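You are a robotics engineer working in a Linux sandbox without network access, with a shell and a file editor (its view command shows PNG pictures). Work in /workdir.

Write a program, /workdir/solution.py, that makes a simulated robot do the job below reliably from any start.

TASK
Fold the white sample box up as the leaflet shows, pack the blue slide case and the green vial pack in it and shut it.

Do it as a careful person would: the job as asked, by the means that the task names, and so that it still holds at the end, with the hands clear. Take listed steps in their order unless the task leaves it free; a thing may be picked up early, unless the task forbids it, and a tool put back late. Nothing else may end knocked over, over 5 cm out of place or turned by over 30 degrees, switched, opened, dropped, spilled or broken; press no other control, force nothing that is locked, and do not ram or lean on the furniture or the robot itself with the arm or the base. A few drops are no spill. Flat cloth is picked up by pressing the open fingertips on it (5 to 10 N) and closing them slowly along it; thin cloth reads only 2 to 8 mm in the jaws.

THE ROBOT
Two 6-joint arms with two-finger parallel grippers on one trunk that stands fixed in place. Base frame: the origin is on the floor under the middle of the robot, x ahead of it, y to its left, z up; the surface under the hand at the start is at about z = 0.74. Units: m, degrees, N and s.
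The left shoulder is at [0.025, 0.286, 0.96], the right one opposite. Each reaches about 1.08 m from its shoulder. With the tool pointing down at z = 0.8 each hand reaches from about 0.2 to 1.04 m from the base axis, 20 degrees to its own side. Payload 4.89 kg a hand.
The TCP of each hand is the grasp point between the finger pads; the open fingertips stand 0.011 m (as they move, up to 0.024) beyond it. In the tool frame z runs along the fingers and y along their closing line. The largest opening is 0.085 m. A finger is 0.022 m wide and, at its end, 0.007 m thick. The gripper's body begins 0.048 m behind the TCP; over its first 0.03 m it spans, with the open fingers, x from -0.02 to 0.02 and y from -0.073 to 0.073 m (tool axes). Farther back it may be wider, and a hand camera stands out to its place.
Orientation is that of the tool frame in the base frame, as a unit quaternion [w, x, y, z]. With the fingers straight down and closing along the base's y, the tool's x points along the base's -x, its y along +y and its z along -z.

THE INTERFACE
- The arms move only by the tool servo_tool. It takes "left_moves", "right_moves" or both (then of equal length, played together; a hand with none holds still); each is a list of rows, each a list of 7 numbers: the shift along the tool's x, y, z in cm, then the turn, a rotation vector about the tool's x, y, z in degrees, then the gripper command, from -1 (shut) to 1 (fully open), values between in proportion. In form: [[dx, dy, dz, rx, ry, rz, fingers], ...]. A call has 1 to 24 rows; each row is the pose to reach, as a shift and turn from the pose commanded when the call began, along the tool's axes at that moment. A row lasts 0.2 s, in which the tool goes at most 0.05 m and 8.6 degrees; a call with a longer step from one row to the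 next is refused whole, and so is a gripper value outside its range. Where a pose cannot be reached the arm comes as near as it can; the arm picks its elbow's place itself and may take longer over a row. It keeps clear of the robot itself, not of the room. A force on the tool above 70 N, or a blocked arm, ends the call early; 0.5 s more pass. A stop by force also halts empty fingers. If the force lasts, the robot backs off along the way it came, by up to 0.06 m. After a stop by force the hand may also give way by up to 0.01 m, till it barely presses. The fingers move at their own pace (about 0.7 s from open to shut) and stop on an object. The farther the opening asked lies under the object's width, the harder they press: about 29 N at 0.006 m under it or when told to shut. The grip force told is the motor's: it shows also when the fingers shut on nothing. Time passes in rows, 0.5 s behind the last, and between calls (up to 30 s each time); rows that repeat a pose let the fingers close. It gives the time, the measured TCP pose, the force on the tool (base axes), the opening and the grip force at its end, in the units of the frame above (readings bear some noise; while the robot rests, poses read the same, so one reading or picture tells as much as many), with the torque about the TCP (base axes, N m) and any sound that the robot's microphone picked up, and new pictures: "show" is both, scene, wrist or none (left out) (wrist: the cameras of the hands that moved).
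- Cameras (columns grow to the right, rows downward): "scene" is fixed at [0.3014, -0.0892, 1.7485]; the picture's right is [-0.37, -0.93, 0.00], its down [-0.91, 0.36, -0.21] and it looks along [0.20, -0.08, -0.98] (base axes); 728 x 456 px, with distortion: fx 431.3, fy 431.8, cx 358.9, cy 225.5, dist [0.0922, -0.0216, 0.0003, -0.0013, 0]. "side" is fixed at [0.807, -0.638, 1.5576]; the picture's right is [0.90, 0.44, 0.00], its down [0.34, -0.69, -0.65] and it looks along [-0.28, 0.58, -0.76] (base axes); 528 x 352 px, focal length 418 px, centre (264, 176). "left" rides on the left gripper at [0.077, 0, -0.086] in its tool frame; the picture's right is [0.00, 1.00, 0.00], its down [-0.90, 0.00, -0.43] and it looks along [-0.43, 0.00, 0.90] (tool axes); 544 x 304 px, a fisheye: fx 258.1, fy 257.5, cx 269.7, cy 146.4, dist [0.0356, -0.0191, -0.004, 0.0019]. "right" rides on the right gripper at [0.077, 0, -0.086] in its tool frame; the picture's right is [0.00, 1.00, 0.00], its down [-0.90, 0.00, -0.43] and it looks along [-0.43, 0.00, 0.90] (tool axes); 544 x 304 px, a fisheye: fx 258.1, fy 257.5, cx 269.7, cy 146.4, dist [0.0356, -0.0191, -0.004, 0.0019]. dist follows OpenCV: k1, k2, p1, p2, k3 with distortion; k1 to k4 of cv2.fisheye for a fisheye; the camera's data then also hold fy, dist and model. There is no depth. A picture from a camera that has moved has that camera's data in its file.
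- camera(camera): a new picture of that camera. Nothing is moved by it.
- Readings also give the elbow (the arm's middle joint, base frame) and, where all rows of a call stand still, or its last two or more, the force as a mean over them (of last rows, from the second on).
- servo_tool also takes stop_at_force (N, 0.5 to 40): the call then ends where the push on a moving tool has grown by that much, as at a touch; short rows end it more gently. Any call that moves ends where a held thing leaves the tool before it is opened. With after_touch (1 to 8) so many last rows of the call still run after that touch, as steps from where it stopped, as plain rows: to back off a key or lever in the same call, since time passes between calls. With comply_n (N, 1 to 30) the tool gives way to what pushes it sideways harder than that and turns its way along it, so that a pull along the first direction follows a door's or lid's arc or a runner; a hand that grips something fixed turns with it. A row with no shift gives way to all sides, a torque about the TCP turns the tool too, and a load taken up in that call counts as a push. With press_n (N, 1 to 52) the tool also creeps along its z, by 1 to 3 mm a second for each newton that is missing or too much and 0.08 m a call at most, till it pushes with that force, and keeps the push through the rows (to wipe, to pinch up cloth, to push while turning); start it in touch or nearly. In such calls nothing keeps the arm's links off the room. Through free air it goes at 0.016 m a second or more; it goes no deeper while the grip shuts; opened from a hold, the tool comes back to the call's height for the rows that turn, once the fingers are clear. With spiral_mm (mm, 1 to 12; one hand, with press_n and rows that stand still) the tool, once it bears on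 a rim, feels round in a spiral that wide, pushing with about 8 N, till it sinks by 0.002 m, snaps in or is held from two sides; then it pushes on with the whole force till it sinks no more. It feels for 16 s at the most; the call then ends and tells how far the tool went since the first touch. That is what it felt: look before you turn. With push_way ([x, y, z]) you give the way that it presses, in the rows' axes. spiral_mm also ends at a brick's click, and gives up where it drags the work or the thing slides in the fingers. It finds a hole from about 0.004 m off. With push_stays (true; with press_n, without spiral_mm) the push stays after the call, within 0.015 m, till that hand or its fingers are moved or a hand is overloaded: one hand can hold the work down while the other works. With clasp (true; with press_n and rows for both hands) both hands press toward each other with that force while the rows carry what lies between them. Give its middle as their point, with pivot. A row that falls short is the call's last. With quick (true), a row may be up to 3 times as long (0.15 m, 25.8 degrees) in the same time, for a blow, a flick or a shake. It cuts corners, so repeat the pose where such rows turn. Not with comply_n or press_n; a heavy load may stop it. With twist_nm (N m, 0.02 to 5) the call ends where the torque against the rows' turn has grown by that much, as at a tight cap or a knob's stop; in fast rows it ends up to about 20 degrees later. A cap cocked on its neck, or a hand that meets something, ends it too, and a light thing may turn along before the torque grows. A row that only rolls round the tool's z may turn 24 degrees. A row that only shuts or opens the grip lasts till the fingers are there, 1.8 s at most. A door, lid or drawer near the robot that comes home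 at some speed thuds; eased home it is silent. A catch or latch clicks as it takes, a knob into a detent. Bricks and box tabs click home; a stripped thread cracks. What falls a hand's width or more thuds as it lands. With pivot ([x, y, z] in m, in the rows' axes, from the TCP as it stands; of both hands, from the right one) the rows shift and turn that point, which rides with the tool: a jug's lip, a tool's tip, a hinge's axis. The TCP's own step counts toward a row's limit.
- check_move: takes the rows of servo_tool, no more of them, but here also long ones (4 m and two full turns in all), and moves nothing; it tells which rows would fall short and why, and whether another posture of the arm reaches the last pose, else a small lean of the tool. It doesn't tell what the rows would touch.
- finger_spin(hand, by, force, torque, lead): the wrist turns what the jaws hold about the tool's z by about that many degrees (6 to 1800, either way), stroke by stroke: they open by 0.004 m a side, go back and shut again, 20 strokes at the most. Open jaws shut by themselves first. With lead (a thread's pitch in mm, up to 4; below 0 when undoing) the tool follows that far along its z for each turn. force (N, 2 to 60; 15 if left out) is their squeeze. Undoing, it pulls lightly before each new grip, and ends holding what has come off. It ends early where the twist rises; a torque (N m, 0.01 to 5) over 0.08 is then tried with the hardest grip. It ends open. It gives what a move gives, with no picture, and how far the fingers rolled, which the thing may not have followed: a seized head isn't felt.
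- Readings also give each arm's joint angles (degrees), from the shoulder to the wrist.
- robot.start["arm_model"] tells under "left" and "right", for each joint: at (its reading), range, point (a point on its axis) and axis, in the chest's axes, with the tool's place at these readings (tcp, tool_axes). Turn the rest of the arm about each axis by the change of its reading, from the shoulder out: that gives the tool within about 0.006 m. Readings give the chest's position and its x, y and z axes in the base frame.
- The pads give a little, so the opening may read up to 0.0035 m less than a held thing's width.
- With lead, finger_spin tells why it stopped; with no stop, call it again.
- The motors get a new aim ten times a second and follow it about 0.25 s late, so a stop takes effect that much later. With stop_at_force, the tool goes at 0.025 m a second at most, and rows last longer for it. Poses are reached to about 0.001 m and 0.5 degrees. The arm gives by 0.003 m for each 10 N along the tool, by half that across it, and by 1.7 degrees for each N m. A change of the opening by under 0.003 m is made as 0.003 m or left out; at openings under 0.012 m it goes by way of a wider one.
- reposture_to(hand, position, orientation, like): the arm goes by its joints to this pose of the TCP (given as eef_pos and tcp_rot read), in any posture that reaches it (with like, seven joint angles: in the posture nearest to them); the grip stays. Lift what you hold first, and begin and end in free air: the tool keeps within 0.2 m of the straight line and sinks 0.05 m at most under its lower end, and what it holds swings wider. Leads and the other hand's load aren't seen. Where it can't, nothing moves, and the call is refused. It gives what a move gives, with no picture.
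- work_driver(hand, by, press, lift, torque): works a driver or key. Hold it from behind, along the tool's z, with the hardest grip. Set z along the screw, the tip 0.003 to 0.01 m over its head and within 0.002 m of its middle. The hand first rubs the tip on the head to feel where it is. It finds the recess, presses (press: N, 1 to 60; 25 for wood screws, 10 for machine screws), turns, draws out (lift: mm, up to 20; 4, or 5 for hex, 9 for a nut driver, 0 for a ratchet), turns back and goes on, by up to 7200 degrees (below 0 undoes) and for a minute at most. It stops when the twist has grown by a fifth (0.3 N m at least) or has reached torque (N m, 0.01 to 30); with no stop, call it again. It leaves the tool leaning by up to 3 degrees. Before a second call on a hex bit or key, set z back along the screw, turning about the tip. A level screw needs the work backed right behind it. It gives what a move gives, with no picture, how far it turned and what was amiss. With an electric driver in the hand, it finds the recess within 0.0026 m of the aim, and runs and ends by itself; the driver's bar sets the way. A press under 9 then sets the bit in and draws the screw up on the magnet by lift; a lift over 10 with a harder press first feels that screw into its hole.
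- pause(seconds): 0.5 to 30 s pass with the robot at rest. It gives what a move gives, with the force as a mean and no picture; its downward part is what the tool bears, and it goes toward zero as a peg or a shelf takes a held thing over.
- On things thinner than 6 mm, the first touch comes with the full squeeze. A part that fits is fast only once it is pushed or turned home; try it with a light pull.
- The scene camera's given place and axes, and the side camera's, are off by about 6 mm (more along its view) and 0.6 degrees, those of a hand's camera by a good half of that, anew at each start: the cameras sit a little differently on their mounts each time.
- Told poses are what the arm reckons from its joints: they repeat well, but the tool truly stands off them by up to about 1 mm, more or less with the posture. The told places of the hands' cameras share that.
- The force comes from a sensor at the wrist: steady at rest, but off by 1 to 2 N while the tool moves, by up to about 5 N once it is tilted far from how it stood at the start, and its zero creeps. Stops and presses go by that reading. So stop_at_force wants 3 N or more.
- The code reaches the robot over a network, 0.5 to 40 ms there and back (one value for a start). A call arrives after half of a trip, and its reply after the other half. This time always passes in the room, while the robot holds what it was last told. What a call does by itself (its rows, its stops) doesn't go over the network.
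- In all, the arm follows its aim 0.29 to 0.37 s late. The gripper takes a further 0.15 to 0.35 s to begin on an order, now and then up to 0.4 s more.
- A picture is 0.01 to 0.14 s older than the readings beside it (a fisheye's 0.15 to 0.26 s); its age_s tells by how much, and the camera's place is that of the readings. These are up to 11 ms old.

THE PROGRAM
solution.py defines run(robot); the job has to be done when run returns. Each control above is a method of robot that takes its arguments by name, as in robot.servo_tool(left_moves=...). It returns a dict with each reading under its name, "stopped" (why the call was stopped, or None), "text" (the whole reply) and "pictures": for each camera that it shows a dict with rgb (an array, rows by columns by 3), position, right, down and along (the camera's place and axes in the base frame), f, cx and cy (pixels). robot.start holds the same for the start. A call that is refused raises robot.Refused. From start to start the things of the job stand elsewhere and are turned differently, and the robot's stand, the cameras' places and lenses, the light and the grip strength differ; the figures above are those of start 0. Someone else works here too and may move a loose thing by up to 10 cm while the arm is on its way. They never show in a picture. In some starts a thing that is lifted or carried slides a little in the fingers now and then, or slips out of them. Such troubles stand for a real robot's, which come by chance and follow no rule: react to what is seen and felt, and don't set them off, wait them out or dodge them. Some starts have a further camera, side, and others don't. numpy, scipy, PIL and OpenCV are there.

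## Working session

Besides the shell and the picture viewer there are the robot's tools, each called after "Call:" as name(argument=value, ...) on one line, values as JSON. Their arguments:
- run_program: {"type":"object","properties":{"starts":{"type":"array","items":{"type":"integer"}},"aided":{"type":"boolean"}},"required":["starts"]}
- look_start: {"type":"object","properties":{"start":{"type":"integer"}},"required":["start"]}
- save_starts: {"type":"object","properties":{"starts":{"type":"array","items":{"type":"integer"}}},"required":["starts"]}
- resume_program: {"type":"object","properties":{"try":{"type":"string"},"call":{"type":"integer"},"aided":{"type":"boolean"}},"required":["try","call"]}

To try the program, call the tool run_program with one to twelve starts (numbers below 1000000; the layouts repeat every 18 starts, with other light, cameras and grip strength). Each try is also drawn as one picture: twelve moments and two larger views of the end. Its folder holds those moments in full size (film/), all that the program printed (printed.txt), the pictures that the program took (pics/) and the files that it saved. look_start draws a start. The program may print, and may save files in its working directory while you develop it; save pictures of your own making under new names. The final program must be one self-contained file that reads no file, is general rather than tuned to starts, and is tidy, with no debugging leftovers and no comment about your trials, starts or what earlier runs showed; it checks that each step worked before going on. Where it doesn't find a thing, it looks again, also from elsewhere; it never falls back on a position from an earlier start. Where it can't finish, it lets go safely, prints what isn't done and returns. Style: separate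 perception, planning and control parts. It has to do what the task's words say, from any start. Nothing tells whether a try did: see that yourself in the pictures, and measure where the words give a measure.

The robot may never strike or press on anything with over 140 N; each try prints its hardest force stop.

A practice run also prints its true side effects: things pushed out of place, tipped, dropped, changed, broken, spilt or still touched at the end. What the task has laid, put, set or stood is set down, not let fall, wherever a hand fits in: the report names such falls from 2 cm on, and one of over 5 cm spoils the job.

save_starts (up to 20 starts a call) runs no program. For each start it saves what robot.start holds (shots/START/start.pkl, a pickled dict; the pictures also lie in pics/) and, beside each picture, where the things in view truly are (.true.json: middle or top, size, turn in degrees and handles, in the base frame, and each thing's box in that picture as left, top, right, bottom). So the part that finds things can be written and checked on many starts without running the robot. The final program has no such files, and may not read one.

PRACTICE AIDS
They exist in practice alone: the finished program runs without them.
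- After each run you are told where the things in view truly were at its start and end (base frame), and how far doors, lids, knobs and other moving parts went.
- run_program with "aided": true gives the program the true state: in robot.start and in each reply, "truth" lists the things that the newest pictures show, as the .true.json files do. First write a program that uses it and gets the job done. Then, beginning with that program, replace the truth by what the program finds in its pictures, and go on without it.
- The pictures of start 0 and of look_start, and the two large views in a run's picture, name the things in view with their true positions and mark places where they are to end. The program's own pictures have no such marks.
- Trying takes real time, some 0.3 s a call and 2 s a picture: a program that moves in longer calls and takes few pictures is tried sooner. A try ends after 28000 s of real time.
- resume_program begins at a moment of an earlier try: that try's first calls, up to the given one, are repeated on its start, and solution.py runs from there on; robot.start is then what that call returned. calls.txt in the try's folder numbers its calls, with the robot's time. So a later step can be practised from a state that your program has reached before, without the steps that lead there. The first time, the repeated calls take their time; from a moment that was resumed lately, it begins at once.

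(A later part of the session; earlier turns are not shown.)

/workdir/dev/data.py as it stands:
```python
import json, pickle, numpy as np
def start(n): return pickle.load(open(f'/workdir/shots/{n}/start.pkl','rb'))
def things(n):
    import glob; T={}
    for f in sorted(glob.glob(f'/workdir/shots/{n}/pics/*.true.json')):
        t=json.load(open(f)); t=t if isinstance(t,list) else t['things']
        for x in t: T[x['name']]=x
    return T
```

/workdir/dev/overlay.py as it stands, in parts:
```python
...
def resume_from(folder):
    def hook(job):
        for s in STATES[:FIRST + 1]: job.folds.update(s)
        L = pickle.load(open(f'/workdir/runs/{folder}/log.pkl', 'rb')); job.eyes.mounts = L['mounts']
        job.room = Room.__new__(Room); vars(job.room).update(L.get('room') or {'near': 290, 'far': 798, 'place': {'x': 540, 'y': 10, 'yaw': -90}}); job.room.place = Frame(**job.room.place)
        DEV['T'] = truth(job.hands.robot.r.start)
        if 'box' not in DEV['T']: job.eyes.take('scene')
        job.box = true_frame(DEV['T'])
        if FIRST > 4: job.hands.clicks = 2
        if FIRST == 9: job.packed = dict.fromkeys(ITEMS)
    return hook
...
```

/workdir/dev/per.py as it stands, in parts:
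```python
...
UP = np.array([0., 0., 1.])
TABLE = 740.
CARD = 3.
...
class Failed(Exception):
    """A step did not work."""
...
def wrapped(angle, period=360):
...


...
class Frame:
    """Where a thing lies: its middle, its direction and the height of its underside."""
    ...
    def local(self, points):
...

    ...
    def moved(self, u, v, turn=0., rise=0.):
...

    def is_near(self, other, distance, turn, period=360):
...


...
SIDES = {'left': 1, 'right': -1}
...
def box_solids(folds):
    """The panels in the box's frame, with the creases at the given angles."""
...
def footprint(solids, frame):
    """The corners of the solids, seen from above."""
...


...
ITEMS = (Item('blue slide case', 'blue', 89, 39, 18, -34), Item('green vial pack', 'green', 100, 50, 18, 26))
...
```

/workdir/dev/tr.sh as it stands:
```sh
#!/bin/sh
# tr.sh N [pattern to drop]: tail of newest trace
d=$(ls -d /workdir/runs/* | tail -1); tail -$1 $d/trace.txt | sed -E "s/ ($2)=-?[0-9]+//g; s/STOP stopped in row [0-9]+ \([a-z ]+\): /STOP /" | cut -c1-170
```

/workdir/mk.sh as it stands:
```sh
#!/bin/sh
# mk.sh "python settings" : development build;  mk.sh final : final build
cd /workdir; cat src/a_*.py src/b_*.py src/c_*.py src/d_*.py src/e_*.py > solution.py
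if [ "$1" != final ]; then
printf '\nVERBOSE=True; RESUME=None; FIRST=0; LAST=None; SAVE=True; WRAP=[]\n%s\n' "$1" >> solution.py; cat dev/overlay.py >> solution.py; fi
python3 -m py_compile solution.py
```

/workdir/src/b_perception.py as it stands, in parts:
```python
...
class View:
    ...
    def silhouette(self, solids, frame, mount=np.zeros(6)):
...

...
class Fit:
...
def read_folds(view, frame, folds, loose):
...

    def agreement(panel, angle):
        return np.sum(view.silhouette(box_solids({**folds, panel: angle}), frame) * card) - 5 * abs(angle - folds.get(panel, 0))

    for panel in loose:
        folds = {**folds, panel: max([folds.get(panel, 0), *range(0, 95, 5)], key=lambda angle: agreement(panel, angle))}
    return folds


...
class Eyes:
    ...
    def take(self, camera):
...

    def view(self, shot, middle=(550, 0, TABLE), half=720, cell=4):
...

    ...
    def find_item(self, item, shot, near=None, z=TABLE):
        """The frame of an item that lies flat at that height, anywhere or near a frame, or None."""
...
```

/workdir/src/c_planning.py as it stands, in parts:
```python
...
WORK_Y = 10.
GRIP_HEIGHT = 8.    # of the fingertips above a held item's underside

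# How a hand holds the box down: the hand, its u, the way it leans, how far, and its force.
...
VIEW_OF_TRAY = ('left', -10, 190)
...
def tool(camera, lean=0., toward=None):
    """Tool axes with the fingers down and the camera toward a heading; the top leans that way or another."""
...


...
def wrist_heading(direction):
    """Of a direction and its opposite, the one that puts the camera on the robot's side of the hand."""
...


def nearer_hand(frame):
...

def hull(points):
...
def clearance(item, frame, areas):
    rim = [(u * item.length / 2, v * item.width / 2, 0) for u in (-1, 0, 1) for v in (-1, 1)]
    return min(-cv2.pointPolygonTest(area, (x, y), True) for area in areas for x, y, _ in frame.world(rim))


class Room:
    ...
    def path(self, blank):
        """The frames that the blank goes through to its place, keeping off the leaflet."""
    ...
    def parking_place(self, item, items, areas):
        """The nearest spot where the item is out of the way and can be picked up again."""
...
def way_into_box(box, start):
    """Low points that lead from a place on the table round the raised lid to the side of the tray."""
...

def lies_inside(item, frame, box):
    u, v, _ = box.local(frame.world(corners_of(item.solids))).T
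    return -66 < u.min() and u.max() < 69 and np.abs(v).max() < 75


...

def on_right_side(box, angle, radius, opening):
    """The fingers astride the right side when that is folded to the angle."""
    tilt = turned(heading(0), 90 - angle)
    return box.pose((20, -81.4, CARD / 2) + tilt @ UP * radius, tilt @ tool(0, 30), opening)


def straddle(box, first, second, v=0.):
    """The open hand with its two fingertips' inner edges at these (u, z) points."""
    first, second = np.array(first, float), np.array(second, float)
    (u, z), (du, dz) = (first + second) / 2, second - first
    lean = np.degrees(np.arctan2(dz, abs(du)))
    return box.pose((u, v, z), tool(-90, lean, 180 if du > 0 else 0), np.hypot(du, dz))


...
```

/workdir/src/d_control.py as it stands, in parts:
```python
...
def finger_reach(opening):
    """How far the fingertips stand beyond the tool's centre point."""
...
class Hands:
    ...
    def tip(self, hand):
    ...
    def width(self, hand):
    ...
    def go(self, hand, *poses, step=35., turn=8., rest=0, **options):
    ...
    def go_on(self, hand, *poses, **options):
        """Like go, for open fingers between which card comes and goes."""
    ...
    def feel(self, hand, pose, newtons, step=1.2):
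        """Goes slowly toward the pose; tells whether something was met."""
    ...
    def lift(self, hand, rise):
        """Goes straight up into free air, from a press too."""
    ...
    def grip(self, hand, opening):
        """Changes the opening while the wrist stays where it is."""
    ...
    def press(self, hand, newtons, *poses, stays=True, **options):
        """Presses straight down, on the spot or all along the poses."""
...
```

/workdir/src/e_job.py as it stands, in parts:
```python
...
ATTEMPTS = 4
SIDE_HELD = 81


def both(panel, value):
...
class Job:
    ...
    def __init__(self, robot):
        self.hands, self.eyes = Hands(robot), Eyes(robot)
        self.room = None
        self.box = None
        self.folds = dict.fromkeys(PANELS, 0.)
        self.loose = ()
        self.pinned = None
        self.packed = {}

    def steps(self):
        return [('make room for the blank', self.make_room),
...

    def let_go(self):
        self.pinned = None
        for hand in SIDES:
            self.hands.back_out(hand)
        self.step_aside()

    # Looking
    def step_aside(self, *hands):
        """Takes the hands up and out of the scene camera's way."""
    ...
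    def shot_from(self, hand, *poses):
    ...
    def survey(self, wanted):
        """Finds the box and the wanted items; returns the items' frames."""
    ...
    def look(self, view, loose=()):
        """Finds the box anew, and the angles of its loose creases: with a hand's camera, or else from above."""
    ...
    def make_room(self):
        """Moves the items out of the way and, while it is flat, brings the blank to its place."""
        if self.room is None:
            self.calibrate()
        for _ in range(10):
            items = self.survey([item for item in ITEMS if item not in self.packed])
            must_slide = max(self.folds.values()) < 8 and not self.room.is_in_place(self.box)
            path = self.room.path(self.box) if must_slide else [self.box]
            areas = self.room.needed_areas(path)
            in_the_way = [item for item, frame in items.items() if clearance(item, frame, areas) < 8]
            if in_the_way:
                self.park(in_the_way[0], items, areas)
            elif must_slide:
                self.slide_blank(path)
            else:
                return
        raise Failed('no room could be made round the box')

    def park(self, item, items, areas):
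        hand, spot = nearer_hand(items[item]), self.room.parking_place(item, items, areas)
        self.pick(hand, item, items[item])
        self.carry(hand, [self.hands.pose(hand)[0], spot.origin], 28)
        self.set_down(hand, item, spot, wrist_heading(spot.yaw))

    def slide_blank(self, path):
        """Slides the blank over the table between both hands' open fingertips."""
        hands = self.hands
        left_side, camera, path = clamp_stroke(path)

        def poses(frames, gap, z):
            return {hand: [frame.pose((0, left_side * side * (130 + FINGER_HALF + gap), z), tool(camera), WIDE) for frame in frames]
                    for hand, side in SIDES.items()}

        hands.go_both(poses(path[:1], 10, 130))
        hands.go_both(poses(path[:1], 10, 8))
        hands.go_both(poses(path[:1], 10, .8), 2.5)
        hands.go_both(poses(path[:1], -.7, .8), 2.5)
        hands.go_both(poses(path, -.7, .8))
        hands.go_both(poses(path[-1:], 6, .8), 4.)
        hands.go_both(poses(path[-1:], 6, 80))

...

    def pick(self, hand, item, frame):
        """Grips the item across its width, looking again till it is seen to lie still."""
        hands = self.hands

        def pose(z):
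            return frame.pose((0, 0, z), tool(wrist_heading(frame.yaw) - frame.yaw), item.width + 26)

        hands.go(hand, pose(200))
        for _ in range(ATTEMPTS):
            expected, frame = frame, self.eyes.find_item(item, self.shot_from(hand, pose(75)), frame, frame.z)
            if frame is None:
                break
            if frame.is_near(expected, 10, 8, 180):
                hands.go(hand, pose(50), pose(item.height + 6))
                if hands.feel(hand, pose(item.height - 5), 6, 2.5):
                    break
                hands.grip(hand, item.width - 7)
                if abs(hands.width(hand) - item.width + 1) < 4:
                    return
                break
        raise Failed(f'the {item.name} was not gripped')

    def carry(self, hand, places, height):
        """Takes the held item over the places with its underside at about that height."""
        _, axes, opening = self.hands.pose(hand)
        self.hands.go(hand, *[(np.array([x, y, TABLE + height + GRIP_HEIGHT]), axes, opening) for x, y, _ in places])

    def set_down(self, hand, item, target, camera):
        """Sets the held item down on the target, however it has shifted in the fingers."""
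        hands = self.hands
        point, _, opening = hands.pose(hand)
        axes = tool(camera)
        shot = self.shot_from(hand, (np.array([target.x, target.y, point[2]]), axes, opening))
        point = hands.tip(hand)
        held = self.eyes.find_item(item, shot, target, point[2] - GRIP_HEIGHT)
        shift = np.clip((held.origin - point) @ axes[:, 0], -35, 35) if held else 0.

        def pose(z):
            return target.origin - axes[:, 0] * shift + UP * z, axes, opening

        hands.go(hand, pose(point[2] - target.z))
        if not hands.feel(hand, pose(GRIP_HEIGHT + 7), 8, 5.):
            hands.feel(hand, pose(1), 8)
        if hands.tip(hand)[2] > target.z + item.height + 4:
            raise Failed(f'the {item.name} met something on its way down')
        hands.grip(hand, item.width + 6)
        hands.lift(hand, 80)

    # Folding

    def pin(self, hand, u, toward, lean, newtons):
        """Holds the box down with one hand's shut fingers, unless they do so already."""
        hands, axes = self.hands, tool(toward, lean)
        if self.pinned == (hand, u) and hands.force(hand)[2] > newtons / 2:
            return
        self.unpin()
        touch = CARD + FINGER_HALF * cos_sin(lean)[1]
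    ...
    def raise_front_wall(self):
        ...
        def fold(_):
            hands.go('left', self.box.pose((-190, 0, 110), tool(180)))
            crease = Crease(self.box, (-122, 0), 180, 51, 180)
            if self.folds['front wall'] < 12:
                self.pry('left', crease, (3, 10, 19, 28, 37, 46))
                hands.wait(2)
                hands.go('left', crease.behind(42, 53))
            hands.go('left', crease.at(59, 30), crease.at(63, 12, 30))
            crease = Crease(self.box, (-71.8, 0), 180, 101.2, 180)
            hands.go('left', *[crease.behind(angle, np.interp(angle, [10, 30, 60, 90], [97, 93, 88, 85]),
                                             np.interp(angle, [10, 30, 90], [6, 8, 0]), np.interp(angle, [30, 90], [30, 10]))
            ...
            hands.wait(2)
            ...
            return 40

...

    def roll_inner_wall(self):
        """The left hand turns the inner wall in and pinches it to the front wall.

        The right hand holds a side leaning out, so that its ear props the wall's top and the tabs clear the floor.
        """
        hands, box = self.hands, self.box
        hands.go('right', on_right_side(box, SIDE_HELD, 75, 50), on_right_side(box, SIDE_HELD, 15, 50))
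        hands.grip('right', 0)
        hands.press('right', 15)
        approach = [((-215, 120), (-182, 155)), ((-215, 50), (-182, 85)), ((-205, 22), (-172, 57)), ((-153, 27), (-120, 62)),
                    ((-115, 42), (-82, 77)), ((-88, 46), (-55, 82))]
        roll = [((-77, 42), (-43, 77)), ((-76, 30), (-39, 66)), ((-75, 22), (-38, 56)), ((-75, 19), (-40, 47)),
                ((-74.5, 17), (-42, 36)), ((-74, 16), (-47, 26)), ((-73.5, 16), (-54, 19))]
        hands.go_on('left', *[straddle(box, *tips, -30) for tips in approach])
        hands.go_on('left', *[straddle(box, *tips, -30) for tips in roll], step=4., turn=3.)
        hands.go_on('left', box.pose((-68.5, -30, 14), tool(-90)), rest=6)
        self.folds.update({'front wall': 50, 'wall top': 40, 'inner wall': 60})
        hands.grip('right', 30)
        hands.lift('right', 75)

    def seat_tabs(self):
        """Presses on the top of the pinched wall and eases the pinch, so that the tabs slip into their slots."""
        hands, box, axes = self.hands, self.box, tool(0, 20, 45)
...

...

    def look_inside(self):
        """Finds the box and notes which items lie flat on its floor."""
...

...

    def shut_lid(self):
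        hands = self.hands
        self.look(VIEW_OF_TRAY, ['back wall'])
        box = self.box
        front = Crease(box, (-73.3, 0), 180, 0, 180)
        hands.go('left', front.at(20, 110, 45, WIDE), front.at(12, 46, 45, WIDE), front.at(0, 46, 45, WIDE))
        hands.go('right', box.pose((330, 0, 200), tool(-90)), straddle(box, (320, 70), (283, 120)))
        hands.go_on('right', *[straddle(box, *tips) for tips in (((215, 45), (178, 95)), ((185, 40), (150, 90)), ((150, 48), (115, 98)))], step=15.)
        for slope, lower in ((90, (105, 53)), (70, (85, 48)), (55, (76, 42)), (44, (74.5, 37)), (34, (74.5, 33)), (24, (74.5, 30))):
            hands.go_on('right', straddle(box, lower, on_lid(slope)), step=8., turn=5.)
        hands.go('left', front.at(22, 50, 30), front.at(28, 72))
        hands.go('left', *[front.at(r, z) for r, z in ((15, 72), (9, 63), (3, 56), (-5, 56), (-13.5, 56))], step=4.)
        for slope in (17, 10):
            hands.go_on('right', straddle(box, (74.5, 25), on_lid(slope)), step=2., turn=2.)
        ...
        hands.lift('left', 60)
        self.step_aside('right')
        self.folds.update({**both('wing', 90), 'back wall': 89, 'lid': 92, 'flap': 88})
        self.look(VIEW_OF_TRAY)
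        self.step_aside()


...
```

Call:
resume_program(try="043_start1", call=124, aided=true)

```text
start 1: the program ran to its end; ended at 258 s after 18 calls; force stops 0; side effects: sp box is still touched; sp box front is still touched; sp box inner is still touched; sp box right side is still touched; picture: runs/044_start1/film.png
truly, at the start (base frame, m): white sample box middle [0.495, 0.045, 0.741], turned -128.0 degrees; blue slide case middle [0.475, 0.325, 0.749], turned 160.0 degrees; white sample box inside top [0.496, 0.044, 0.743], turned -128.0 degrees; green vial pack middle [0.518, -0.324, 0.749], turned -105.0 degrees; white sample box left side middle [0.56, 0.128, 0.741], turned to -0.0 degrees (shut 90.0, open 0.0); white sample box left front ear middle [0.484, 0.188, 0.741], turned to -0.0 degrees (shut 90.0, open 0.0); white sample box lid flap middle [0.708, -0.124, 0.741], turned to 0.0 degrees (shut 90.0, open 0.0); white sample box right lid wing middle [0.584, -0.147, 0.741], turned to 0.0 degrees (shut 90.0, open 0.0); white sample box left back ear middle [0.635, 0.069, 0.741], turned to 0.0 degrees (shut 90.0, open 0.0); white sample box lid middle [0.641, -0.071, 0.741], turned to 0.0 degrees (shut 90.0, open 0.0); white sample box front wall middle [0.42, 0.104, 0.741], turned to -0.0 degrees (shut 90.0, open 0.0); white sample box wall top middle [0.398, 0.121, 0.741], turned to -0.0 degrees (shut 90.0, open 0.0); white sample box inner wall middle [0.377, 0.138, 0.741], turned to 0.0 degrees (shut 90.0, open 0.0); white sample box right back ear middle [0.504, -0.097, 0.741], turned to 0.0 degrees (shut 90.0, open 0.0); white sample box back wall middle [0.57, -0.014, 0.741], turned to -0.0 degrees (shut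 90.0, open 0.0); white sample box left lid wing middle [0.702, 0.002, 0.741], turned to 0.0 degrees (shut 90.0, open 0.0)
truly, at the end (base frame, m): white sample box middle [0.542, 0.014, 0.741], turned -180.0 degrees; blue slide case middle [0.475, 0.325, 0.749], turned 160.0 degrees; white sample box inside top [0.542, 0.012, 0.743], turned -180.0 degrees; green vial pack middle [0.425, -0.398, 0.749], turned -105.0 degrees; white sample box wall top middle [0.541, 0.082, 0.793], turned to 20.5 degrees (shut 90.0, open 0.0); white sample box right side middle [0.458, 0.013, 0.765], turned to 84.3 degrees (shut 90.0, open 0.0); white sample box inner wall middle [0.541, 0.058, 0.789], turned to 83.0 degrees (shut 90.0, open 0.0); white sample box right front ear middle [0.485, 0.073, 0.768], turned to 107.3 degrees (shut 90.0, open 0.0); white sample box front wall middle [0.541, 0.085, 0.766], turned to 91.7 degrees (shut 90.0, open 0.0); white sample box right back ear middle [0.459, -0.082, 0.765], turned to 1.0 degrees (shut 90.0, open 0.0); white sample box left front ear middle [0.597, 0.073, 0.768], turned to 109.1 degrees (shut 90.0, open 0.0); white sample box back wall middle [0.542, -0.082, 0.741], turned to 0.2 degrees (shut 90.0, open 0.0); white sample box left side middle [0.625, 0.014, 0.766], turned to 84.9 degrees (shut 90.0, open 0.0); white sample box right lid wing middle [0.448, -0.176, 0.742], turned to 1.3 degrees (shut 90.0, open 0.0); white sample box lid middle [0.543, -0.173, 0.742], turned to -0.2 degrees (shut 90.0, open 0.0); white sample box left back ear middle [0.626, -0.081, 0.765], turned to -0.4 degrees (shut 90.0, open 0.0)
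truly, parts that move: white sample box left side turns from 90 (shut) to 0 (open) degrees: -0 at the start, -0.1 to 134.4 on the way, 84.9 at the end; white sample box left front ear turns from 90 (shut) to 0 (open) degrees: -0 at the start, -0.4 to 153.5 on the way, 109.1 at the end; white sample box lid flap turns from 90 (shut) to 0 (open) degrees: 0 at the start, 0 to 0 on the way, 0 at the end; white sample box right lid wing turns from 90 (shut) to 0 (open) degrees: 0 at the start, 0 to 3.1 on the way, 1.3 at the end; white sample box left back ear turns from 90 (shut) to 0 (open) degrees: 0 at the start, -0.4 to 0.1 on the way, -0.4 at the end; white sample box lid turns from 90 (shut) to 0 (open) degrees: 0 at the start, -0.2 to 2.3 on the way, -0.2 at the end; white sample box front wall turns from 90 (shut) to 0 (open) degrees: -0 at the start, -0.1 to 94.4 on the way, 91.7 at the end; white sample box wall top turns from 90 (shut) to 0 (open) degrees: -0 at the start, -0 to 60.9 on the way, 20.5 at the end
258s c18 !! the left hand fell short Ls=85 Rs=84 Lfe=109 Rfe=107 fw=92 wt=20 iw=83 box[-3, -3],-0
258s c18 FAILED in roll the inner wall in and click its tabs home: the left hand fell short  box[-3, -3],-0
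```

```bash
cd /workdir; dev/tr.sh 75 "Lfe|Rfe"
```

```text
== 4 roll the inner wall in and click its tabs home
c1 234s l [-70.2, 35.2, 169.5] F[0.4, -0.3, -0.8] w0 Ls=75 Rs=74 fw=40 wt=12 iw=5
  box left share 0.84 err [1.5, 0.2],-0.1 at 545,10,-90 fw 39/40.4 Ls 77/74.6 Rs 76/74.4
c3 236s r [19.2, -88.9, 8.3] F[0.0, -6.5, 18.7] w52 Ls=75 Rs=14 fw=38 wt=12 iw=5 bw=3 lid=2 Rw=3
c4 239s r [18.7, -85.5, 6.8] F[3.6, 0.1, 16.9] w3 Ls=74 Rs=81 fw=37 wt=12 iw=5
c5 241s r [18.7, -85.5, 6.8] F[4.2, 0.3, 15.2] w3 Ls=74 Rs=81 fw=37 wt=12 iw=5
c6 243s l [-197.9, -29.5, 137.4] F[-1.3, -0.2, 2.7] w48 Ls=74 Rs=81 fw=37 wt=12 iw=5
c7 244s l [-198.0, -30.3, 67.1] F[-1.6, 0.1, 2.7] w48 Ls=74 Rs=81 fw=37 wt=12 iw=5
c8 244s l [-188.5, -30.3, 39.4] F[-1.9, -0.5, 3.4] w48 Ls=74 Rs=81 fw=37 wt=12 iw=5
c9 245s l [-136.2, -30.1, 43.9] F[-2.6, -0.3, 2.8] w48 Ls=74 Rs=81 fw=54 wt=13 iw=5
c10 246s l [-98.6, -30.1, 59.1] F[-2.8, 0.4, 1.7] w48 Ls=74 Rs=81 fw=81 wt=14 iw=6
c11 247s l [-71.9, -29.5, 64.1] F[-4.7, 0.7, 3.4] w48 Ls=75 Rs=81 fw=92 wt=21 iw=10
c12 249s l [-60.9, -29.6, 59.5] F[-4.3, -0.1, 5.4] w48 Ls=75 Rs=81 fw=94 wt=31 iw=15
c13 250s l [-58.0, -29.8, 49.5] F[-5.2, -0.4, 6.3] w52 Ls=76 Rs=81 fw=94 wt=44 iw=16
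c14 252s l [-56.1, -29.5, 40.9] F[-1.2, -0.5, 9.6] w50 Ls=81 Rs=81 fw=93 wt=61 iw=16
c15 253s l [-56.7, -29.4, 39.1] F[0.1, -1.8, 17.5] w46 Ls=82 Rs=82 fw=93 wt=46 iw=42
c16 255s l [-57.2, -29.7, 40.4] F[-1.1, -6.4, 37.6] w41 Ls=83 Rs=82 fw=92 wt=36 iw=58
c17 256s l [-57.6, -29.3, 42.5] F[-2.4, -11.2, 51.6] w36 Ls=84 Rs=83 fw=92 wt=27 iw=71
c18 258s l [-58.8, -29.6, 44.2] F[-0.2, -15.2, 65.0] w32 Ls=85 Rs=84 fw=92 wt=20 iw=83
  !! the left hand fell short
```

```bash
cd /workdir && f(){ sed -E "s/STOP.*//; s/ (bw|lid|Rw|Lw|Lbe|Rbe)=-?[0-9]+//g" | cut -c1-130; }; tail -10 runs/044_start1/trace.txt | f; echo; grep -A22 "== 4" runs/043_start1/trace.txt | tail -9 | f; echo; grep -A24 "== 4" runs/043_start5/trace.txt | tail -11 | f;  echo; grep -A76 "== 4" runs/043_start1/trace.txt | tail -15 | f
```

```text
c10 246s l [-98.6, -30.1, 59.1] F[-2.8, 0.4, 1.7] w48 Ls=74 Rs=81 Lfe=88 Rfe=88 fw=81 wt=14 iw=6
c11 247s l [-71.9, -29.5, 64.1] F[-4.7, 0.7, 3.4] w48 Ls=75 Rs=81 Lfe=97 Rfe=103 fw=92 wt=21 iw=10
c12 249s l [-60.9, -29.6, 59.5] F[-4.3, -0.1, 5.4] w48 Ls=75 Rs=81 Lfe=104 Rfe=119 fw=94 wt=31 iw=15
c13 250s l [-58.0, -29.8, 49.5] F[-5.2, -0.4, 6.3] w52 Ls=76 Rs=81 Lfe=109 Rfe=127 fw=94 wt=44 iw=16
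c14 252s l [-56.1, -29.5, 40.9] F[-1.2, -0.5, 9.6] w50 Ls=81 Rs=81 Lfe=115 Rfe=115 fw=93 wt=61 iw=16
c15 253s l [-56.7, -29.4, 39.1] F[0.1, -1.8, 17.5] w46 Ls=82 Rs=82 Lfe=114 Rfe=113 fw=93 wt=46 iw=42
c16 255s l [-57.2, -29.7, 40.4] F[-1.1, -6.4, 37.6] w41 Ls=83 Rs=82 Lfe=113 Rfe=112 fw=92 wt=36 iw=58
c17 256s l [-57.6, -29.3, 42.5] F[-2.4, -11.2, 51.6] w36 Ls=84 Rs=83 Lfe=111 Rfe=110 fw=92 wt=27 iw=71
c18 258s l [-58.8, -29.6, 44.2] F[-0.2, -15.2, 65.0] w32 Ls=85 Rs=84 Lfe=109 Rfe=107 fw=92 wt=20 iw=83
  !! the left hand fell short

c138 251s l [-71.1, -30.1, 63.6] F[-4.1, -0.4, 3.0] w48 Ls=75 Rs=90 Lfe=95 Rfe=90 fw=91 wt=22 iw=10
c139 252s l [-60.1, -29.9, 60.2] F[-5.0, -2.0, 5.0] w49 Ls=75 Rs=90 Lfe=98 Rfe=95 fw=91 wt=32 iw=15
c140 253s l [-57.0, -29.7, 49.3] F[-4.8, -1.6, 6.1] w52 Ls=77 Rs=90 Lfe=104 Rfe=97 fw=91 wt=48 iw=16
c141 255s l [-54.9, -29.5, 41.0] F[-0.3, -0.6, 7.3] w50 Ls=82 Rs=90 Lfe=108 Rfe=90 fw=90 wt=64 iw=16
c142 257s l [-56.2, -29.6, 35.1] F[-0.4, 0.0, 6.9] w46 Ls=88 Rs=90 Lfe=104 Rfe=89 fw=86 wt=81 iw=16
c143 258s l [-57.3, -29.5, 34.5] F[-1.6, -1.1, 3.4] w39 Ls=92 Rs=90 Lfe=100 Rfe=89 fw=86 wt=91 iw=14 
c144 260s l [-57.7, -29.6, 32.3] F[-0.5, -2.5, 17.9] w39 Ls=92 Rs=90 Lfe=100 Rfe=89 fw=86 wt=89 iw=20
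c145 262s l [-59.2, -29.5, 23.2] F[0.0, 0.8, 2.0] w29 Ls=89 Rs=90 Lfe=90 Rfe=90 fw=88 wt=90 iw=51 
c146 262s l [-59.7, -29.3, 22.2] F[1.6, 0.2, 5.6] w28 Ls=89 Rs=90 Lfe=90 Rfe=90 fw=88 wt=90 iw=54

c164 301s l [-72.1, -30.3, 64.9] F[-2.6, 1.5, -1.0] w48 Ls=76 Rs=90 Lfe=92 Rfe=90 fw=90 wt=14 iw=16
c165 302s l [-60.2, -30.3, 61.2] F[-3.7, 0.9, 1.5] w48 Ls=76 Rs=90 Lfe=94 Rfe=93 fw=91 wt=22 iw=24
c166 303s l [-57.6, -30.1, 49.7] F[-3.6, 0.3, 2.7] w52 Ls=78 Rs=90 Lfe=96 Rfe=99 fw=91 wt=27 iw=38
c167 304s l [-55.8, -30.1, 41.8] F[0.7, 0.1, 5.0] w52 Ls=79 Rs=90 Lfe=98 Rfe=97 fw=91 wt=32 iw=48
c168 306s l [-55.7, -30.0, 36.1] F[1.6, 1.0, 6.0] w46 Ls=81 Rs=90 Lfe=96 Rfe=90 fw=90 wt=27 iw=73
c169 307s l [-57.6, -30.0, 30.1] F[0.6, 1.7, 6.1] w38 Ls=83 Rs=90 Lfe=92 Rfe=90 fw=90 wt=29 iw=93
c170 309s l [-57.8, -29.7, 27.5] F[1.8, 1.4, 0.9] w30 Ls=84 Rs=90 Lfe=89 Rfe=90 fw=89 wt=32 iw=104 
c171 310s l [-59.2, -29.3, 24.1] F[2.5, 0.3, 8.0] w29 Ls=85 Rs=90 Lfe=89 Rfe=90 fw=89 wt=33 iw=110
c172 313s l [-63.3, -30.1, 17.2] F[2.5, 1.0, 1.4] w20 Ls=87 Rs=90 Lfe=90 Rfe=90 fw=90 wt=39 iw=122 
c173 314s l [-63.4, -30.3, 17.2] F[3.3, 1.5, -0.3] w20 Ls=87 Rs=90 Lfe=90 Rfe=90 fw=90 wt=39 iw=122
c174 316s l [-67.8, -30.3, 15.5] F[4.1, -0.9, 3.7] w9 Ls=88 Rs=90 Lfe=90 Rfe=90 fw=91 wt=58 iw=122

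c183 325s l [-59.3, -29.7, 49.4] F[-9.2, 0.9, 5.0] w54 Ls=80 Rs=90 Lfe=114 Rfe=96 fw=91 wt=48 iw=38
c184 327s l [-59.0, -29.2, 40.2] F[-8.2, 0.8, 6.1] w54 Ls=81 Rs=90 Lfe=115 Rfe=110 fw=91 wt=48 iw=40
c185 328s l [-60.2, -29.0, 37.5] F[-11.8, -2.1, 11.4] w50 Ls=87 Rs=90 Lfe=116 Rfe=115 fw=92 wt=50 iw=49
c186 329s l [-61.5, -28.7, 38.1] F[-12.7, -4.1, 26.9] w49 Ls=87 Rs=90 Lfe=115 Rfe=114 fw=91 wt=46 iw=56
c187 331s l [-62.7, -28.8, 38.5] F[-11.8, -6.9, 41.7] w47 Ls=90 Rs=90 Lfe=115 Rfe=115 fw=92 wt=48 iw=57
c188 334s l [-60.4, -28.1, 42.4] F[-4.6, -3.8, 4.8] w26 Ls=84 Rs=91 Lfe=95 Rfe=109 fw=91 wt=37 iw=79 
c189 336s l [-63.5, -29.1, 18.1] F[-3.0, 0.1, 5.2] w21 Ls=89 Rs=90 Lfe=92 Rfe=90 fw=90 wt=85 iw=75
c190 339s l [-65.2, -29.0, 18.2] F[3.2, -1.5, 12.1] w19 Ls=89 Rs=90 Lfe=90 Rfe=90 fw=89 wt=88 iw=76
c191 340s r [20.4, -81.6, 10.4] F[0.9, 1.1, 1.1] w30 Ls=89 Rs=89 Lfe=90 Rfe=90 fw=89 wt=87 iw=76
c192 342s r [20.3, -82.0, 85.3] F[1.0, 0.8, 0.8] w30 Ls=89 Rs=89 Lfe=90 Rfe=90 fw=89 wt=86 iw=78
c193 344s r [-69.4, 61.0, 61.4] F[0.7, 0.7, 1.1] w0 Ls=88 Rs=88 Lfe=90 Rfe=90 fw=89 wt=79 iw=90
c194 347s r [-69.5, 60.9, 54.0] F[1.4, 1.3, 3.0] w0 Ls=88 Rs=88 Lfe=90 Rfe=90 fw=89 wt=71 iw=103 
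c195 349s r [-70.0, 61.2, 52.2] F[6.2, -9.4, 43.1] w0 Ls=89 Rs=89 Lfe=90 Rfe=90 fw=90 wt=79 iw=102
c196 352s l [-67.4, -28.3, 18.0] F[-0.3, -0.5, -0.1] w16 Ls=90 Rs=90 Lfe=90 Rfe=90 fw=90 wt=96 iw=85 HEARD: click, click
c197 353s r [-70.3, 60.5, 78.7] F[0.1, 0.5, 0.5] w0 Ls=90 Rs=90 Lfe=90 Rfe=90 fw=90 wt=95 iw=85
```

```bash
cd /workdir && python3 - <<'E'
p='src/e_job.py'; s=open(p).read()
a=s.index("    def roll_inner_wall(self):"); b=s.index("    def seat_tabs(self):")
s=s[:a]+'''    def roll_inner_wall(self):
        """The right hand holds a side upright while the left one turns the inner wall in and pinches it to the front wall.

        The inner finger rises as it closes, so that it does not drag the tabs onto the floor.
        """
        hands, box, axes = self.hands, self.box, tool(0, 30)
        hands.go('right', box.pose((20, -88, 75), axes, 50), rest=2)
        hands.go('right', box.pose((20, -88, 16), axes, 50))
        hands.go_on('right', *[box.pose((20, v, 16), axes, opening) for v, opening in ((-85, 30), (-81.4, 12), (-81.4, 0))], step=1.5, rest=1)
        hands.press('right', 15)
        approach = [((-215, 120), (-182, 155)), ((-215, 50), (-182, 85)), ((-205, 22), (-172, 57)), ((-153, 27), (-120, 62)),
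                    ((-115, 42), (-82, 77)), ((-88, 46), (-55, 82))]
        roll = [((-77, 42), (-43, 77)), ((-76, 30), (-39, 66)), ((-75, 22), (-38, 56)), ((-75, 19), (-39, 47)),
                ((-74.5, 17), (-40, 36)), ((-74, 17), (-42, 24)), ((-76, 16), (-45, 12)), ((-75, 16), (-53, 14)), ((-74, 16), (-60, 16))]
        hands.go('left', *[straddle(box, *tips, -30) for tips in approach])
        hands.go_on('left', *[straddle(box, *tips, -30) for tips in roll], step=4., turn=3.)
        hands.go_on('left', box.pose((-68.5, -30, 17), tool(-90)), rest=4)
        self.folds.update({'front wall': 50, 'wall top': 40, 'inner wall': 60})
        hands.grip('right', 30)
        hands.lift('right', 75)

'''+s[b:]
s=s.replace("SIDE_HELD = 81\n","")
open(p,'w').write(s)
p='src/c_planning.py'; s=open(p).read()
a=s.index("def on_right_side"); b=s.index("def straddle(box")
s=s[:a]+s[b:]
open(p,'w').write(s)
E
./mk.sh "ATTEMPTS=1; FIRST=4; LAST=5; RESUME='043_start1'"
```

```text
(no output)
```

Call:
resume_program(try="043_start1", call=124, aided=true)

```text
start 1: the program ran to its end; ended at 287 s after 33 calls; force stops 0; side effects: none; picture: runs/045_start1/film.png
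truly, at the start (base frame, m): white sample box middle [0.495, 0.045, 0.741], turned -128.0 degrees; blue slide case middle [0.475, 0.325, 0.749], turned 160.0 degrees; white sample box inside top [0.496, 0.044, 0.743], turned -128.0 degrees; green vial pack middle [0.518, -0.324, 0.749], turned -105.0 degrees; white sample box left side middle [0.56, 0.128, 0.741], turned to -0.0 degrees (shut 90.0, open 0.0); white sample box left front ear middle [0.484, 0.188, 0.741], turned to -0.0 degrees (shut 90.0, open 0.0); white sample box lid flap middle [0.708, -0.124, 0.741], turned to 0.0 degrees (shut 90.0, open 0.0); white sample box right lid wing middle [0.584, -0.147, 0.741], turned to 0.0 degrees (shut 90.0, open 0.0); white sample box left back ear middle [0.635, 0.069, 0.741], turned to 0.0 degrees (shut 90.0, open 0.0); white sample box lid middle [0.641, -0.071, 0.741], turned to 0.0 degrees (shut 90.0, open 0.0); white sample box front wall middle [0.42, 0.104, 0.741], turned to -0.0 degrees (shut 90.0, open 0.0); white sample box wall top middle [0.398, 0.121, 0.741], turned to -0.0 degrees (shut 90.0, open 0.0); white sample box inner wall middle [0.377, 0.138, 0.741], turned to 0.0 degrees (shut 90.0, open 0.0); white sample box right back ear middle [0.504, -0.097, 0.741], turned to 0.0 degrees (shut 90.0, open 0.0); white sample box back wall middle [0.57, -0.014, 0.741], turned to -0.0 degrees (shut 90.0, open 0.0); white sample box left lid wing middle [0.702, 0.002, 0.741], turned to 0.0 degrees (shut 90.0, open 0.0)
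truly, at the end (base frame, m): white sample box middle [0.542, 0.011, 0.742], turned -180.0 degrees; blue slide case middle [0.475, 0.325, 0.749], turned 160.0 degrees; white sample box inside top [0.542, 0.009, 0.743], turned -180.0 degrees; green vial pack middle [0.425, -0.398, 0.749], turned -105.0 degrees; white sample box wall top middle [0.542, 0.08, 0.789], turned to 95.1 degrees (shut 90.0, open 0.0); white sample box left front ear middle [0.594, 0.08, 0.766], turned to 89.6 degrees (shut 90.0, open 0.0); white sample box front wall middle [0.542, 0.083, 0.766], turned to 89.5 degrees (shut 90.0, open 0.0); white sample box inner wall middle [0.542, 0.076, 0.765], turned to 85.4 degrees (shut 90.0, open 0.0); white sample box left side middle [0.624, 0.012, 0.766], turned to 89.9 degrees (shut 90.0, open 0.0); white sample box right front ear middle [0.49, 0.079, 0.765], turned to 89.6 degrees (shut 90.0, open 0.0); white sample box left back ear middle [0.625, -0.083, 0.765], turned to -0.3 degrees (shut 90.0, open 0.0); white sample box lid middle [0.544, -0.175, 0.741], turned to 0.0 degrees (shut 90.0, open 0.0); white sample box right back ear middle [0.462, -0.085, 0.765], turned to -0.1 degrees (shut 90.0, open 0.0); white sample box back wall middle [0.543, -0.085, 0.742], turned to -0.0 degrees (shut 90.0, open 0.0); white sample box left lid wing middle [0.639, -0.177, 0.742], turned to 0.0 degrees (shut 90.0, open 0.0); white sample box right lid wing middle [0.449, -0.179, 0.742], turned to 0.0 degrees (shut 90.0, open 0.0)
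truly, parts that move: white sample box left side turns from 90 (shut) to 0 (open) degrees: -0 at the start, -0 to 91.7 on the way, 89.9 at the end; white sample box left front ear turns from 90 (shut) to 0 (open) degrees: -0 at the start, -0 to 107.8 on the way, 89.6 at the end; white sample box lid flap turns from 90 (shut) to 0 (open) degrees: 0 at the start, 0 to 0 on the way, 0 at the end; white sample box right lid wing turns from 90 (shut) to 0 (open) degrees: 0 at the start, 0 to 0 on the way, 0 at the end; white sample box left back ear turns from 90 (shut) to 0 (open) degrees: 0 at the start, -0.4 to 0 on the way, -0.3 at the end; white sample box lid turns from 90 (shut) to 0 (open) degrees: 0 at the start, -0.2 to 0 on the way, 0 at the end; white sample box front wall turns from 90 (shut) to 0 (open) degrees: -0 at the start, -0 to 90.8 on the way, 89.5 at the end; white sample box wall top turns from 90 (shut) to 0 (open) degrees: -0 at the start, -0 to 98.4 on the way, 95.1 at the end
287s c33 == 4 Ls=90 Lfe=90 Rfe=90 fw=90 wt=95 iw=85 box[-2, 1],0
287s c33 DONE  box[-2, 1],0
```

```bash
cd /workdir; dev/tr.sh 75 "bw|lid|Rw" | sed -n '9,40p'
```

```text
c8 244s r [19.3, -85.4, 7.7] F[1.9, -4.0, 13.9] w3 Ls=75 Rs=92 Lfe=88 Rfe=88 fw=38 wt=12 iw=5
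c9 247s l [-71.7, -29.5, 64.4] F[-4.2, -0.3, 3.3] w49 Ls=75 Rs=91 Lfe=95 Rfe=90 fw=91 wt=23 iw=11
c10 249s l [-60.8, -29.8, 60.5] F[-4.6, -0.9, 4.9] w49 Ls=75 Rs=91 Lfe=98 Rfe=94 fw=91 wt=33 iw=15
c11 250s l [-57.9, -29.6, 49.1] F[-5.2, 0.5, 6.2] w53 Ls=78 Rs=91 Lfe=104 Rfe=96 fw=91 wt=49 iw=16
c12 251s l [-56.0, -29.9, 41.1] F[-1.0, 0.0, 8.0] w50 Ls=82 Rs=91 Lfe=108 Rfe=90 fw=90 wt=64 iw=16
c13 253s l [-56.9, -29.9, 36.3] F[-1.1, 0.5, 5.4] w46 Ls=88 Rs=91 Lfe=105 Rfe=90 fw=90 wt=78 iw=13 STOP the held thing left the tool; 
c14 254s l [-57.0, -29.4, 33.5] F[-1.4, 0.1, 7.4] w46 Ls=89 Rs=91 Lfe=104 Rfe=90 fw=91 wt=83 iw=14
c15 256s l [-57.4, -29.4, 31.3] F[-0.1, 0.9, 3.9] w39 Ls=92 Rs=91 Lfe=99 Rfe=90 fw=90 wt=91 iw=18 STOP the held thing left the tool; 
c16 256s l [-58.2, -29.4, 29.5] F[-2.9, -1.1, 13.4] w38 Ls=92 Rs=91 Lfe=98 Rfe=90 fw=90 wt=91 iw=23
c17 258s l [-58.8, -29.3, 22.2] F[-3.5, 0.3, 6.9] w32 Ls=90 Rs=91 Lfe=92 Rfe=90 fw=90 wt=98 iw=37
c18 260s l [-62.1, -29.3, 14.7] F[-4.9, 0.0, 4.3] w32 Ls=90 Rs=91 Lfe=90 Rfe=90 fw=90 wt=98 iw=53
c19 262s l [-63.8, -29.1, 15.2] F[-1.6, 0.7, 3.8] w26 Ls=90 Rs=91 Lfe=91 Rfe=91 fw=91 wt=94 iw=63
c20 263s l [-67.1, -29.7, 16.5] F[1.0, 0.9, 2.2] w18 Ls=89 Rs=91 Lfe=90 Rfe=90 fw=89 wt=82 iw=84
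c21 265s l [-70.5, -29.4, 17.4] F[-4.0, 0.2, 5.7] w9 Ls=88 Rs=91 Lfe=90 Rfe=90 fw=90 wt=71 iw=110
c22 267s r [20.0, -84.7, 4.8] F[-0.1, -1.4, 7.6] w31 Ls=88 Rs=91 Lfe=90 Rfe=90 fw=90 wt=71 iw=109
c23 268s r [19.2, -85.0, 78.0] F[0.4, 0.4, 0.9] w30 Ls=88 Rs=91 Lfe=90 Rfe=90 fw=90 wt=71 iw=109
c24 270s r [-69.5, 60.8, 62.1] F[0.2, 2.7, 2.4] w0 Ls=88 Rs=91 Lfe=90 Rfe=90 fw=90 wt=71 iw=109
c25 273s r [-69.6, 60.6, 54.3] F[0.5, 0.4, 3.2] w0 Ls=88 Rs=91 Lfe=90 Rfe=90 fw=90 wt=71 iw=109 STOP the force on the tool change
c26 274s r [-69.9, 61.0, 51.6] F[5.9, -9.6, 43.6] w0 Ls=89 Rs=91 Lfe=90 Rfe=90 fw=90 wt=82 iw=98 HEARD: click, click
c27 276s l [-68.7, -29.9, 17.8] F[0.8, 0.4, 0.5] w16 Ls=90 Rs=91 Lfe=90 Rfe=90 fw=90 wt=96 iw=85
c28 277s r [-70.4, 60.5, 80.6] F[0.0, 0.7, 0.7] w0 Ls=90 Rs=91 Lfe=90 Rfe=90 fw=90 wt=95 iw=85
c29 281s r [150.9, -0.7, 168.8] F[-0.0, -0.2, 0.0] w0 Ls=90 Rs=91 Lfe=90 Rfe=90 fw=90 wt=95 iw=85
c30 284s l [-68.4, -30.4, 18.0] F[0.1, -0.0, 0.2] w30 Ls=90 Rs=91 Lfe=90 Rfe=90 fw=90 wt=95 iw=85
c31 285s l [-68.6, -30.3, 118.9] F[0.2, -0.3, 0.3] w30 Ls=90 Rs=91 Lfe=90 Rfe=90 fw=90 wt=95 iw=85
c32 287s l [-69.9, 34.5, 169.6] F[0.8, -0.4, 0.0] w0 Ls=90 Lfe=90 Rfe=90 fw=90 wt=95 iw=85
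  box left share 0.86 err [2.3, -0.7],-0.2 at 542,9,-90 fw 86/89.5 Ls 89/89.9 Rs 92/
```

```bash
cd /workdir && python3 - <<'E'
p='src/e_job.py'; s=open(p).read()

s=s.replace('''        self.pinned = None
        self.packed = {}
''','''        self.pinned = None
        self.load = None
        self.packed = {}
''')
s=s.replace('''    def let_go(self):
        self.pinned = None
        for hand in SIDES:
''','''    def let_go(self):
        self.pinned = None
        if self.load:
            self.put_back(*self.load)
        for hand in SIDES:
''')
s=s.replace("must_slide = max(self.folds.values()) < 8 and","must_slide = max(self.folds.values()) < 20 and")

a=s.index("    def park(self"); b=s.index("    def slide_blank")
s=s[:a]+'''    def park(self, item, items, areas):
        hand, spot = nearer_hand(items[item]), self.room.parking_place(item, items, areas)
        frame = self.pick(hand, item, items[item])
        self.carry(hand, [frame.origin, spot.origin], LOW)
        self.set_down(hand, item, spot, LOW)

'''+s[b:]

a=s.index("    def pick(self"); b=s.index("    # Folding")
s=s[:a]+'''    def pick(self, hand, item, frame):
        """Grips the item across its width, looking again till it is seen to lie still. Returns where it lay."""
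        hands, opening = self.hands, item.width + 26

        def pose(z):
            return frame.pose((0, 0, z), tool(wrist_heading(frame.yaw) - frame.yaw), opening)

        hands.go(hand, pose(200))
        for _ in range(ATTEMPTS):
            expected, frame = frame, self.eyes.find_item(item, self.shot_from(hand, pose(75)), frame, frame.z)
            if frame is None:
                break
            if frame.is_near(expected, 10, 8, 180):
                hands.go(hand, pose(50), pose(item.height + 6))
                if hands.feel(hand, pose(GRIP_HEIGHT + finger_reach(item.width) - finger_reach(opening)), 6, 4.):
                    break
                hands.grip(hand, item.width - 7)
                if abs(hands.width(hand) - item.width + 1) > 4:
                    break
                self.load = hand, item, frame
                return frame
        raise Failed(f'the {item.name} was not gripped')

    def carry(self, hand, places, height, camera=None):
        """Takes the held item over the places with its underside at that height."""
        _, axes, opening = self.hands.pose(hand)
        poses = [(np.array([x, y, TABLE + height + GRIP_HEIGHT]), axes, opening) for x, y, _ in places]
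        turn = [] if camera is None else [(poses[-1][0], tool(camera), opening)]
        self.hands.go(hand, *poses, *turn)

    def set_down(self, hand, item, target, height):
        """Takes the held item to the target at that height and sets it down, however it has shifted in the fingers."""
        hands = self.hands
        point, axes, opening = hands.pose(hand)
        held = self.eyes.find_item(item, self.eyes.take(hand), Frame(*point[:2], 0), point[2] - GRIP_HEIGHT)
        shift = np.clip((held.origin - point) @ axes[:, 0], -35, 35) if held else 0.
        place = target.origin - axes[:, 0] * shift
        self.carry(hand, [point, place], height)
        if not hands.feel(hand, (place + UP * (GRIP_HEIGHT + 8), axes, opening), 8, 5.):
            hands.feel(hand, (place, axes, opening), 8)
        if hands.tip(hand)[2] > target.z + item.height + 4:
            raise Failed(f'the {item.name} met something on its way down')
        self.load = None
        hands.grip(hand, item.width + 6)
        hands.lift(hand, 80)

    def put_back(self, hand, item, frame):
        """Sets an item that is still in the fingers down where it was taken from."""
        self.load = None
        if self.hands.width(hand) > item.width - 5:
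            self.carry(hand, [self.hands.tip(hand), *way_into_box(self.box, frame)[::-1], frame.origin], OVER_WALL)
            self.set_down(hand, item, frame, LOW)

'''+s[b:]

a=s.index("    def look_inside(self):"); b=s.index("    def shut_lid(self):")
s=s[:a]+'''    def is_packed(self, item, z):
        """Finds the box anew and tells whether the item lies flat in it, at that height."""
        frame = self.eyes.find_item(item, self.look(VIEW_OF_TRAY, ['back wall']), self.box, z)
        if frame and lies_inside(item, frame, self.box):
            self.packed[item] = frame
        return item in self.packed

    def put_in(self, item, target):
        box, frame = self.box, self.survey([item])[item]
        if not self.box.is_near(box, 12, 4):
            raise Failed('the box is not where it was')
        self.box, hand = box, nearer_hand(frame)
        frame = self.pick(hand, item, frame)
        camera = min((90, 270), key=lambda side: abs(side - wrist_heading(frame.yaw)))
        self.carry(hand, [frame.origin, *way_into_box(box, frame)], LOW, camera + wrapped(box.yaw - camera, 180))
        self.set_down(hand, item, target, OVER_WALL)
        if hand != VIEW_OF_TRAY[0]:
            self.step_aside(hand)

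    def pack(self):
        for item in ITEMS:
            if not self.is_packed(item, TABLE + CARD):
                target = packing_place(item, self.box, self.packed)
                self.put_in(item, target)
                if not self.is_packed(item, target.z):
                    raise Failed(f'the {item.name} does not lie in the box')

'''+s[b:]

s=s.replace('''    def shut_lid(self):
        hands = self.hands
        self.look(VIEW_OF_TRAY, ['back wall'])
        box = self.box
''','''    def shut_lid(self):
        self.look(VIEW_OF_TRAY, ['back wall', 'lid'])
        self.tuck_lid_in()
        self.folds.update({**both('wing', 89), 'back wall': 88, 'lid': 92, 'flap': 88})
        self.look(VIEW_OF_TRAY, ['lid', 'back wall', *both('wing', 0), 'flap'])
        if self.folds['back wall'] + self.folds['lid'] < 173 or min(self.folds[panel] for panel in (*both('wing', 0), 'flap')) < 60:
            raise Failed('the lid did not stay shut')
        self.step_aside()

    def tuck_lid_in(self):
        """The right hand brings the back wall up and the lid down; the left one backs the box and guides the flap in."""
        hands, box = self.hands, self.box
''')
s=s.replace('''        self.step_aside('right')
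        self.folds.update({**both('wing', 90), 'back wall': 89, 'lid': 92, 'flap': 88})
        self.look(VIEW_OF_TRAY)
        self.step_aside()
''','''        self.step_aside('right')
''')
s=s.replace('''            hands.go('left', self.box.pose((-190, 0, 110), tool(180)))''','''            hands.go('left', self.box.pose((-190, 0, 110), tool(180)))''')
open(p,'w').write(s)

p='src/c_planning.py'; s=open(p).read()
s=s.replace("GRIP_HEIGHT = 8.    # of the fingertips above a held item's underside\n","GRIP_HEIGHT = 4.    # of the fingertips above a held item's underside\nLOW, OVER_WALL = 26., 64.    # of a carried item's underside above the table\n")
s=s.replace('''def lies_inside(''','''def packing_place(item, box, packed):
    """A place on the tray's floor with room for the fingers, or else on top of what is in the way."""
    others = [hull(footprint(other.solids, frame)) for other, frame in packed.items()]
    for v in sorted(range(-36, 37, 2), key=lambda v: abs(v - item.packed_v)):
        spot = box.moved(1.5, v, 0, CARD)
        if not others or clearance(item, spot, others) > 11:
            return spot
    (other, frame), = packed.items()
    return box.moved(1.5, np.clip(box.local(frame.origin)[1], -30, 30), 0, CARD + other.height)


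def lies_inside(''')
open(p,'w').write(s)

p='src/b_perception.py'; s=open(p).read()
s=s.replace('''    def agreement(panel, angle):
        return np.sum(view.silhouette(box_solids({**folds, panel: angle}), frame) * card) - 5 * abs(angle - folds.get(panel, 0))

    for panel in loose:
        folds = {**folds, panel: max([folds.get(panel, 0), *range(0, 95, 5)], key=lambda angle: agreement(panel, angle))}
    return folds
''','''    def agreement(trial):
        change = sum(abs(trial[panel] - folds[panel]) for panel in loose)
        return np.sum(view.silhouette(box_solids(trial), frame) * card) - 5 * change

    best = folds
    for panel in [*loose] * 2:
        best = max(({**best, panel: angle} for angle in (folds[panel], *range(0, 95, 6))), key=agreement)
    return best
''')
open(p,'w').write(s)
p='dev/overlay.py'; s=open(p).read()
s=s.replace("job.packed = dict.fromkeys(ITEMS)","job.packed = {i: job.box for i in ITEMS}")
open(p,'w').write(s)
E
./mk.sh "ATTEMPTS=3; VERBOSE=True; LAST=1"; python3 - <<'E'
import sys; sys.path.insert(0,'/workdir/dev')
import data
for n in range(18):
    T=data.things(n); b=T['white sample box']; s=f"{n} box {b['centre'][0]*1000:.0f},{b['centre'][1]*1000:.0f},{(b['yaw']+90+180)%360-180:.0f}"
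    for k in ('blue slide case','green vial pack','box leaflet'):
        if k in T: s+=f"  {k[:5]} {T[k]['centre'][0]*1000:.0f},{T[k]['centre'][1]*1000:.0f},{T[k]['yaw']%180:.0f}"
    print(s, [k for k in T if 'white' not in k and k not in ('blue slide case','green vial pack','box leaflet')])
E
```

```text
0 box 448,-75,-5  blue  475,128,173  green 470,-372,46  box l 916,-14,100 []
1 box 495,45,-38  blue  475,325,160  green 518,-324,75 []
2 box 510,-10,-6  blue  439,215,172  green 479,-236,21  box l 897,75,95 []
3 box 560,-13,-93  blue  461,237,159  green 355,-183,27 []
4 box 564,65,-55  blue  526,289,4  green 524,-239,56 []
5 box 560,-132,45  blue  420,91,144  green 545,-414,123 []
6 box 580,63,48  blue  498,264,35  green 357,-254,141 []
7 box 600,-149,-94  blue  496,315,119  green 392,-266,27 []
8 box 589,-46,-10  blue  687,228,134  green 527,-272,20 []
9 box 599,-193,-169  blue  624,234,70  green 501,-417,51  box l 941,-109,101 []
10 box 484,-17,-9  blue  555,286,113  green 468,-258,156  box l 923,131,105 []
11 box 448,9,-8  blue  478,272,138  green 348,-232,99  box l 930,-98,103 []
12 box 444,-48,-42  blue  358,222,143  green 394,-340,97  box l 905,16,79 []
13 box 573,31,-59  blue  556,298,164  green 494,-305,109 []
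14 box 421,-4,-3  blue  436,270,121  green 404,-219,77  box l 895,-101,100 []
15 box 517,46,-31  blue  443,277,47  green 419,-228,138  box l 945,174,84 []
16 box 435,20,-89  blue  359,304,64  green 330,-343,78  box l 799,65,104 []
17 box 560,9,-56  blue  528,273,25  green 445,-277,58 []
```

```bash
cd /workdir && sed -i 's/for u in (-1, 0, 1) for v in (-1, 1)\]/for u in np.linspace(-1, 1, 5) for v in (-1, 1)]/' src/c_planning.py && ./mk.sh "ATTEMPTS=3; VERBOSE=True; LAST=1"
```

```text
(no output)
```

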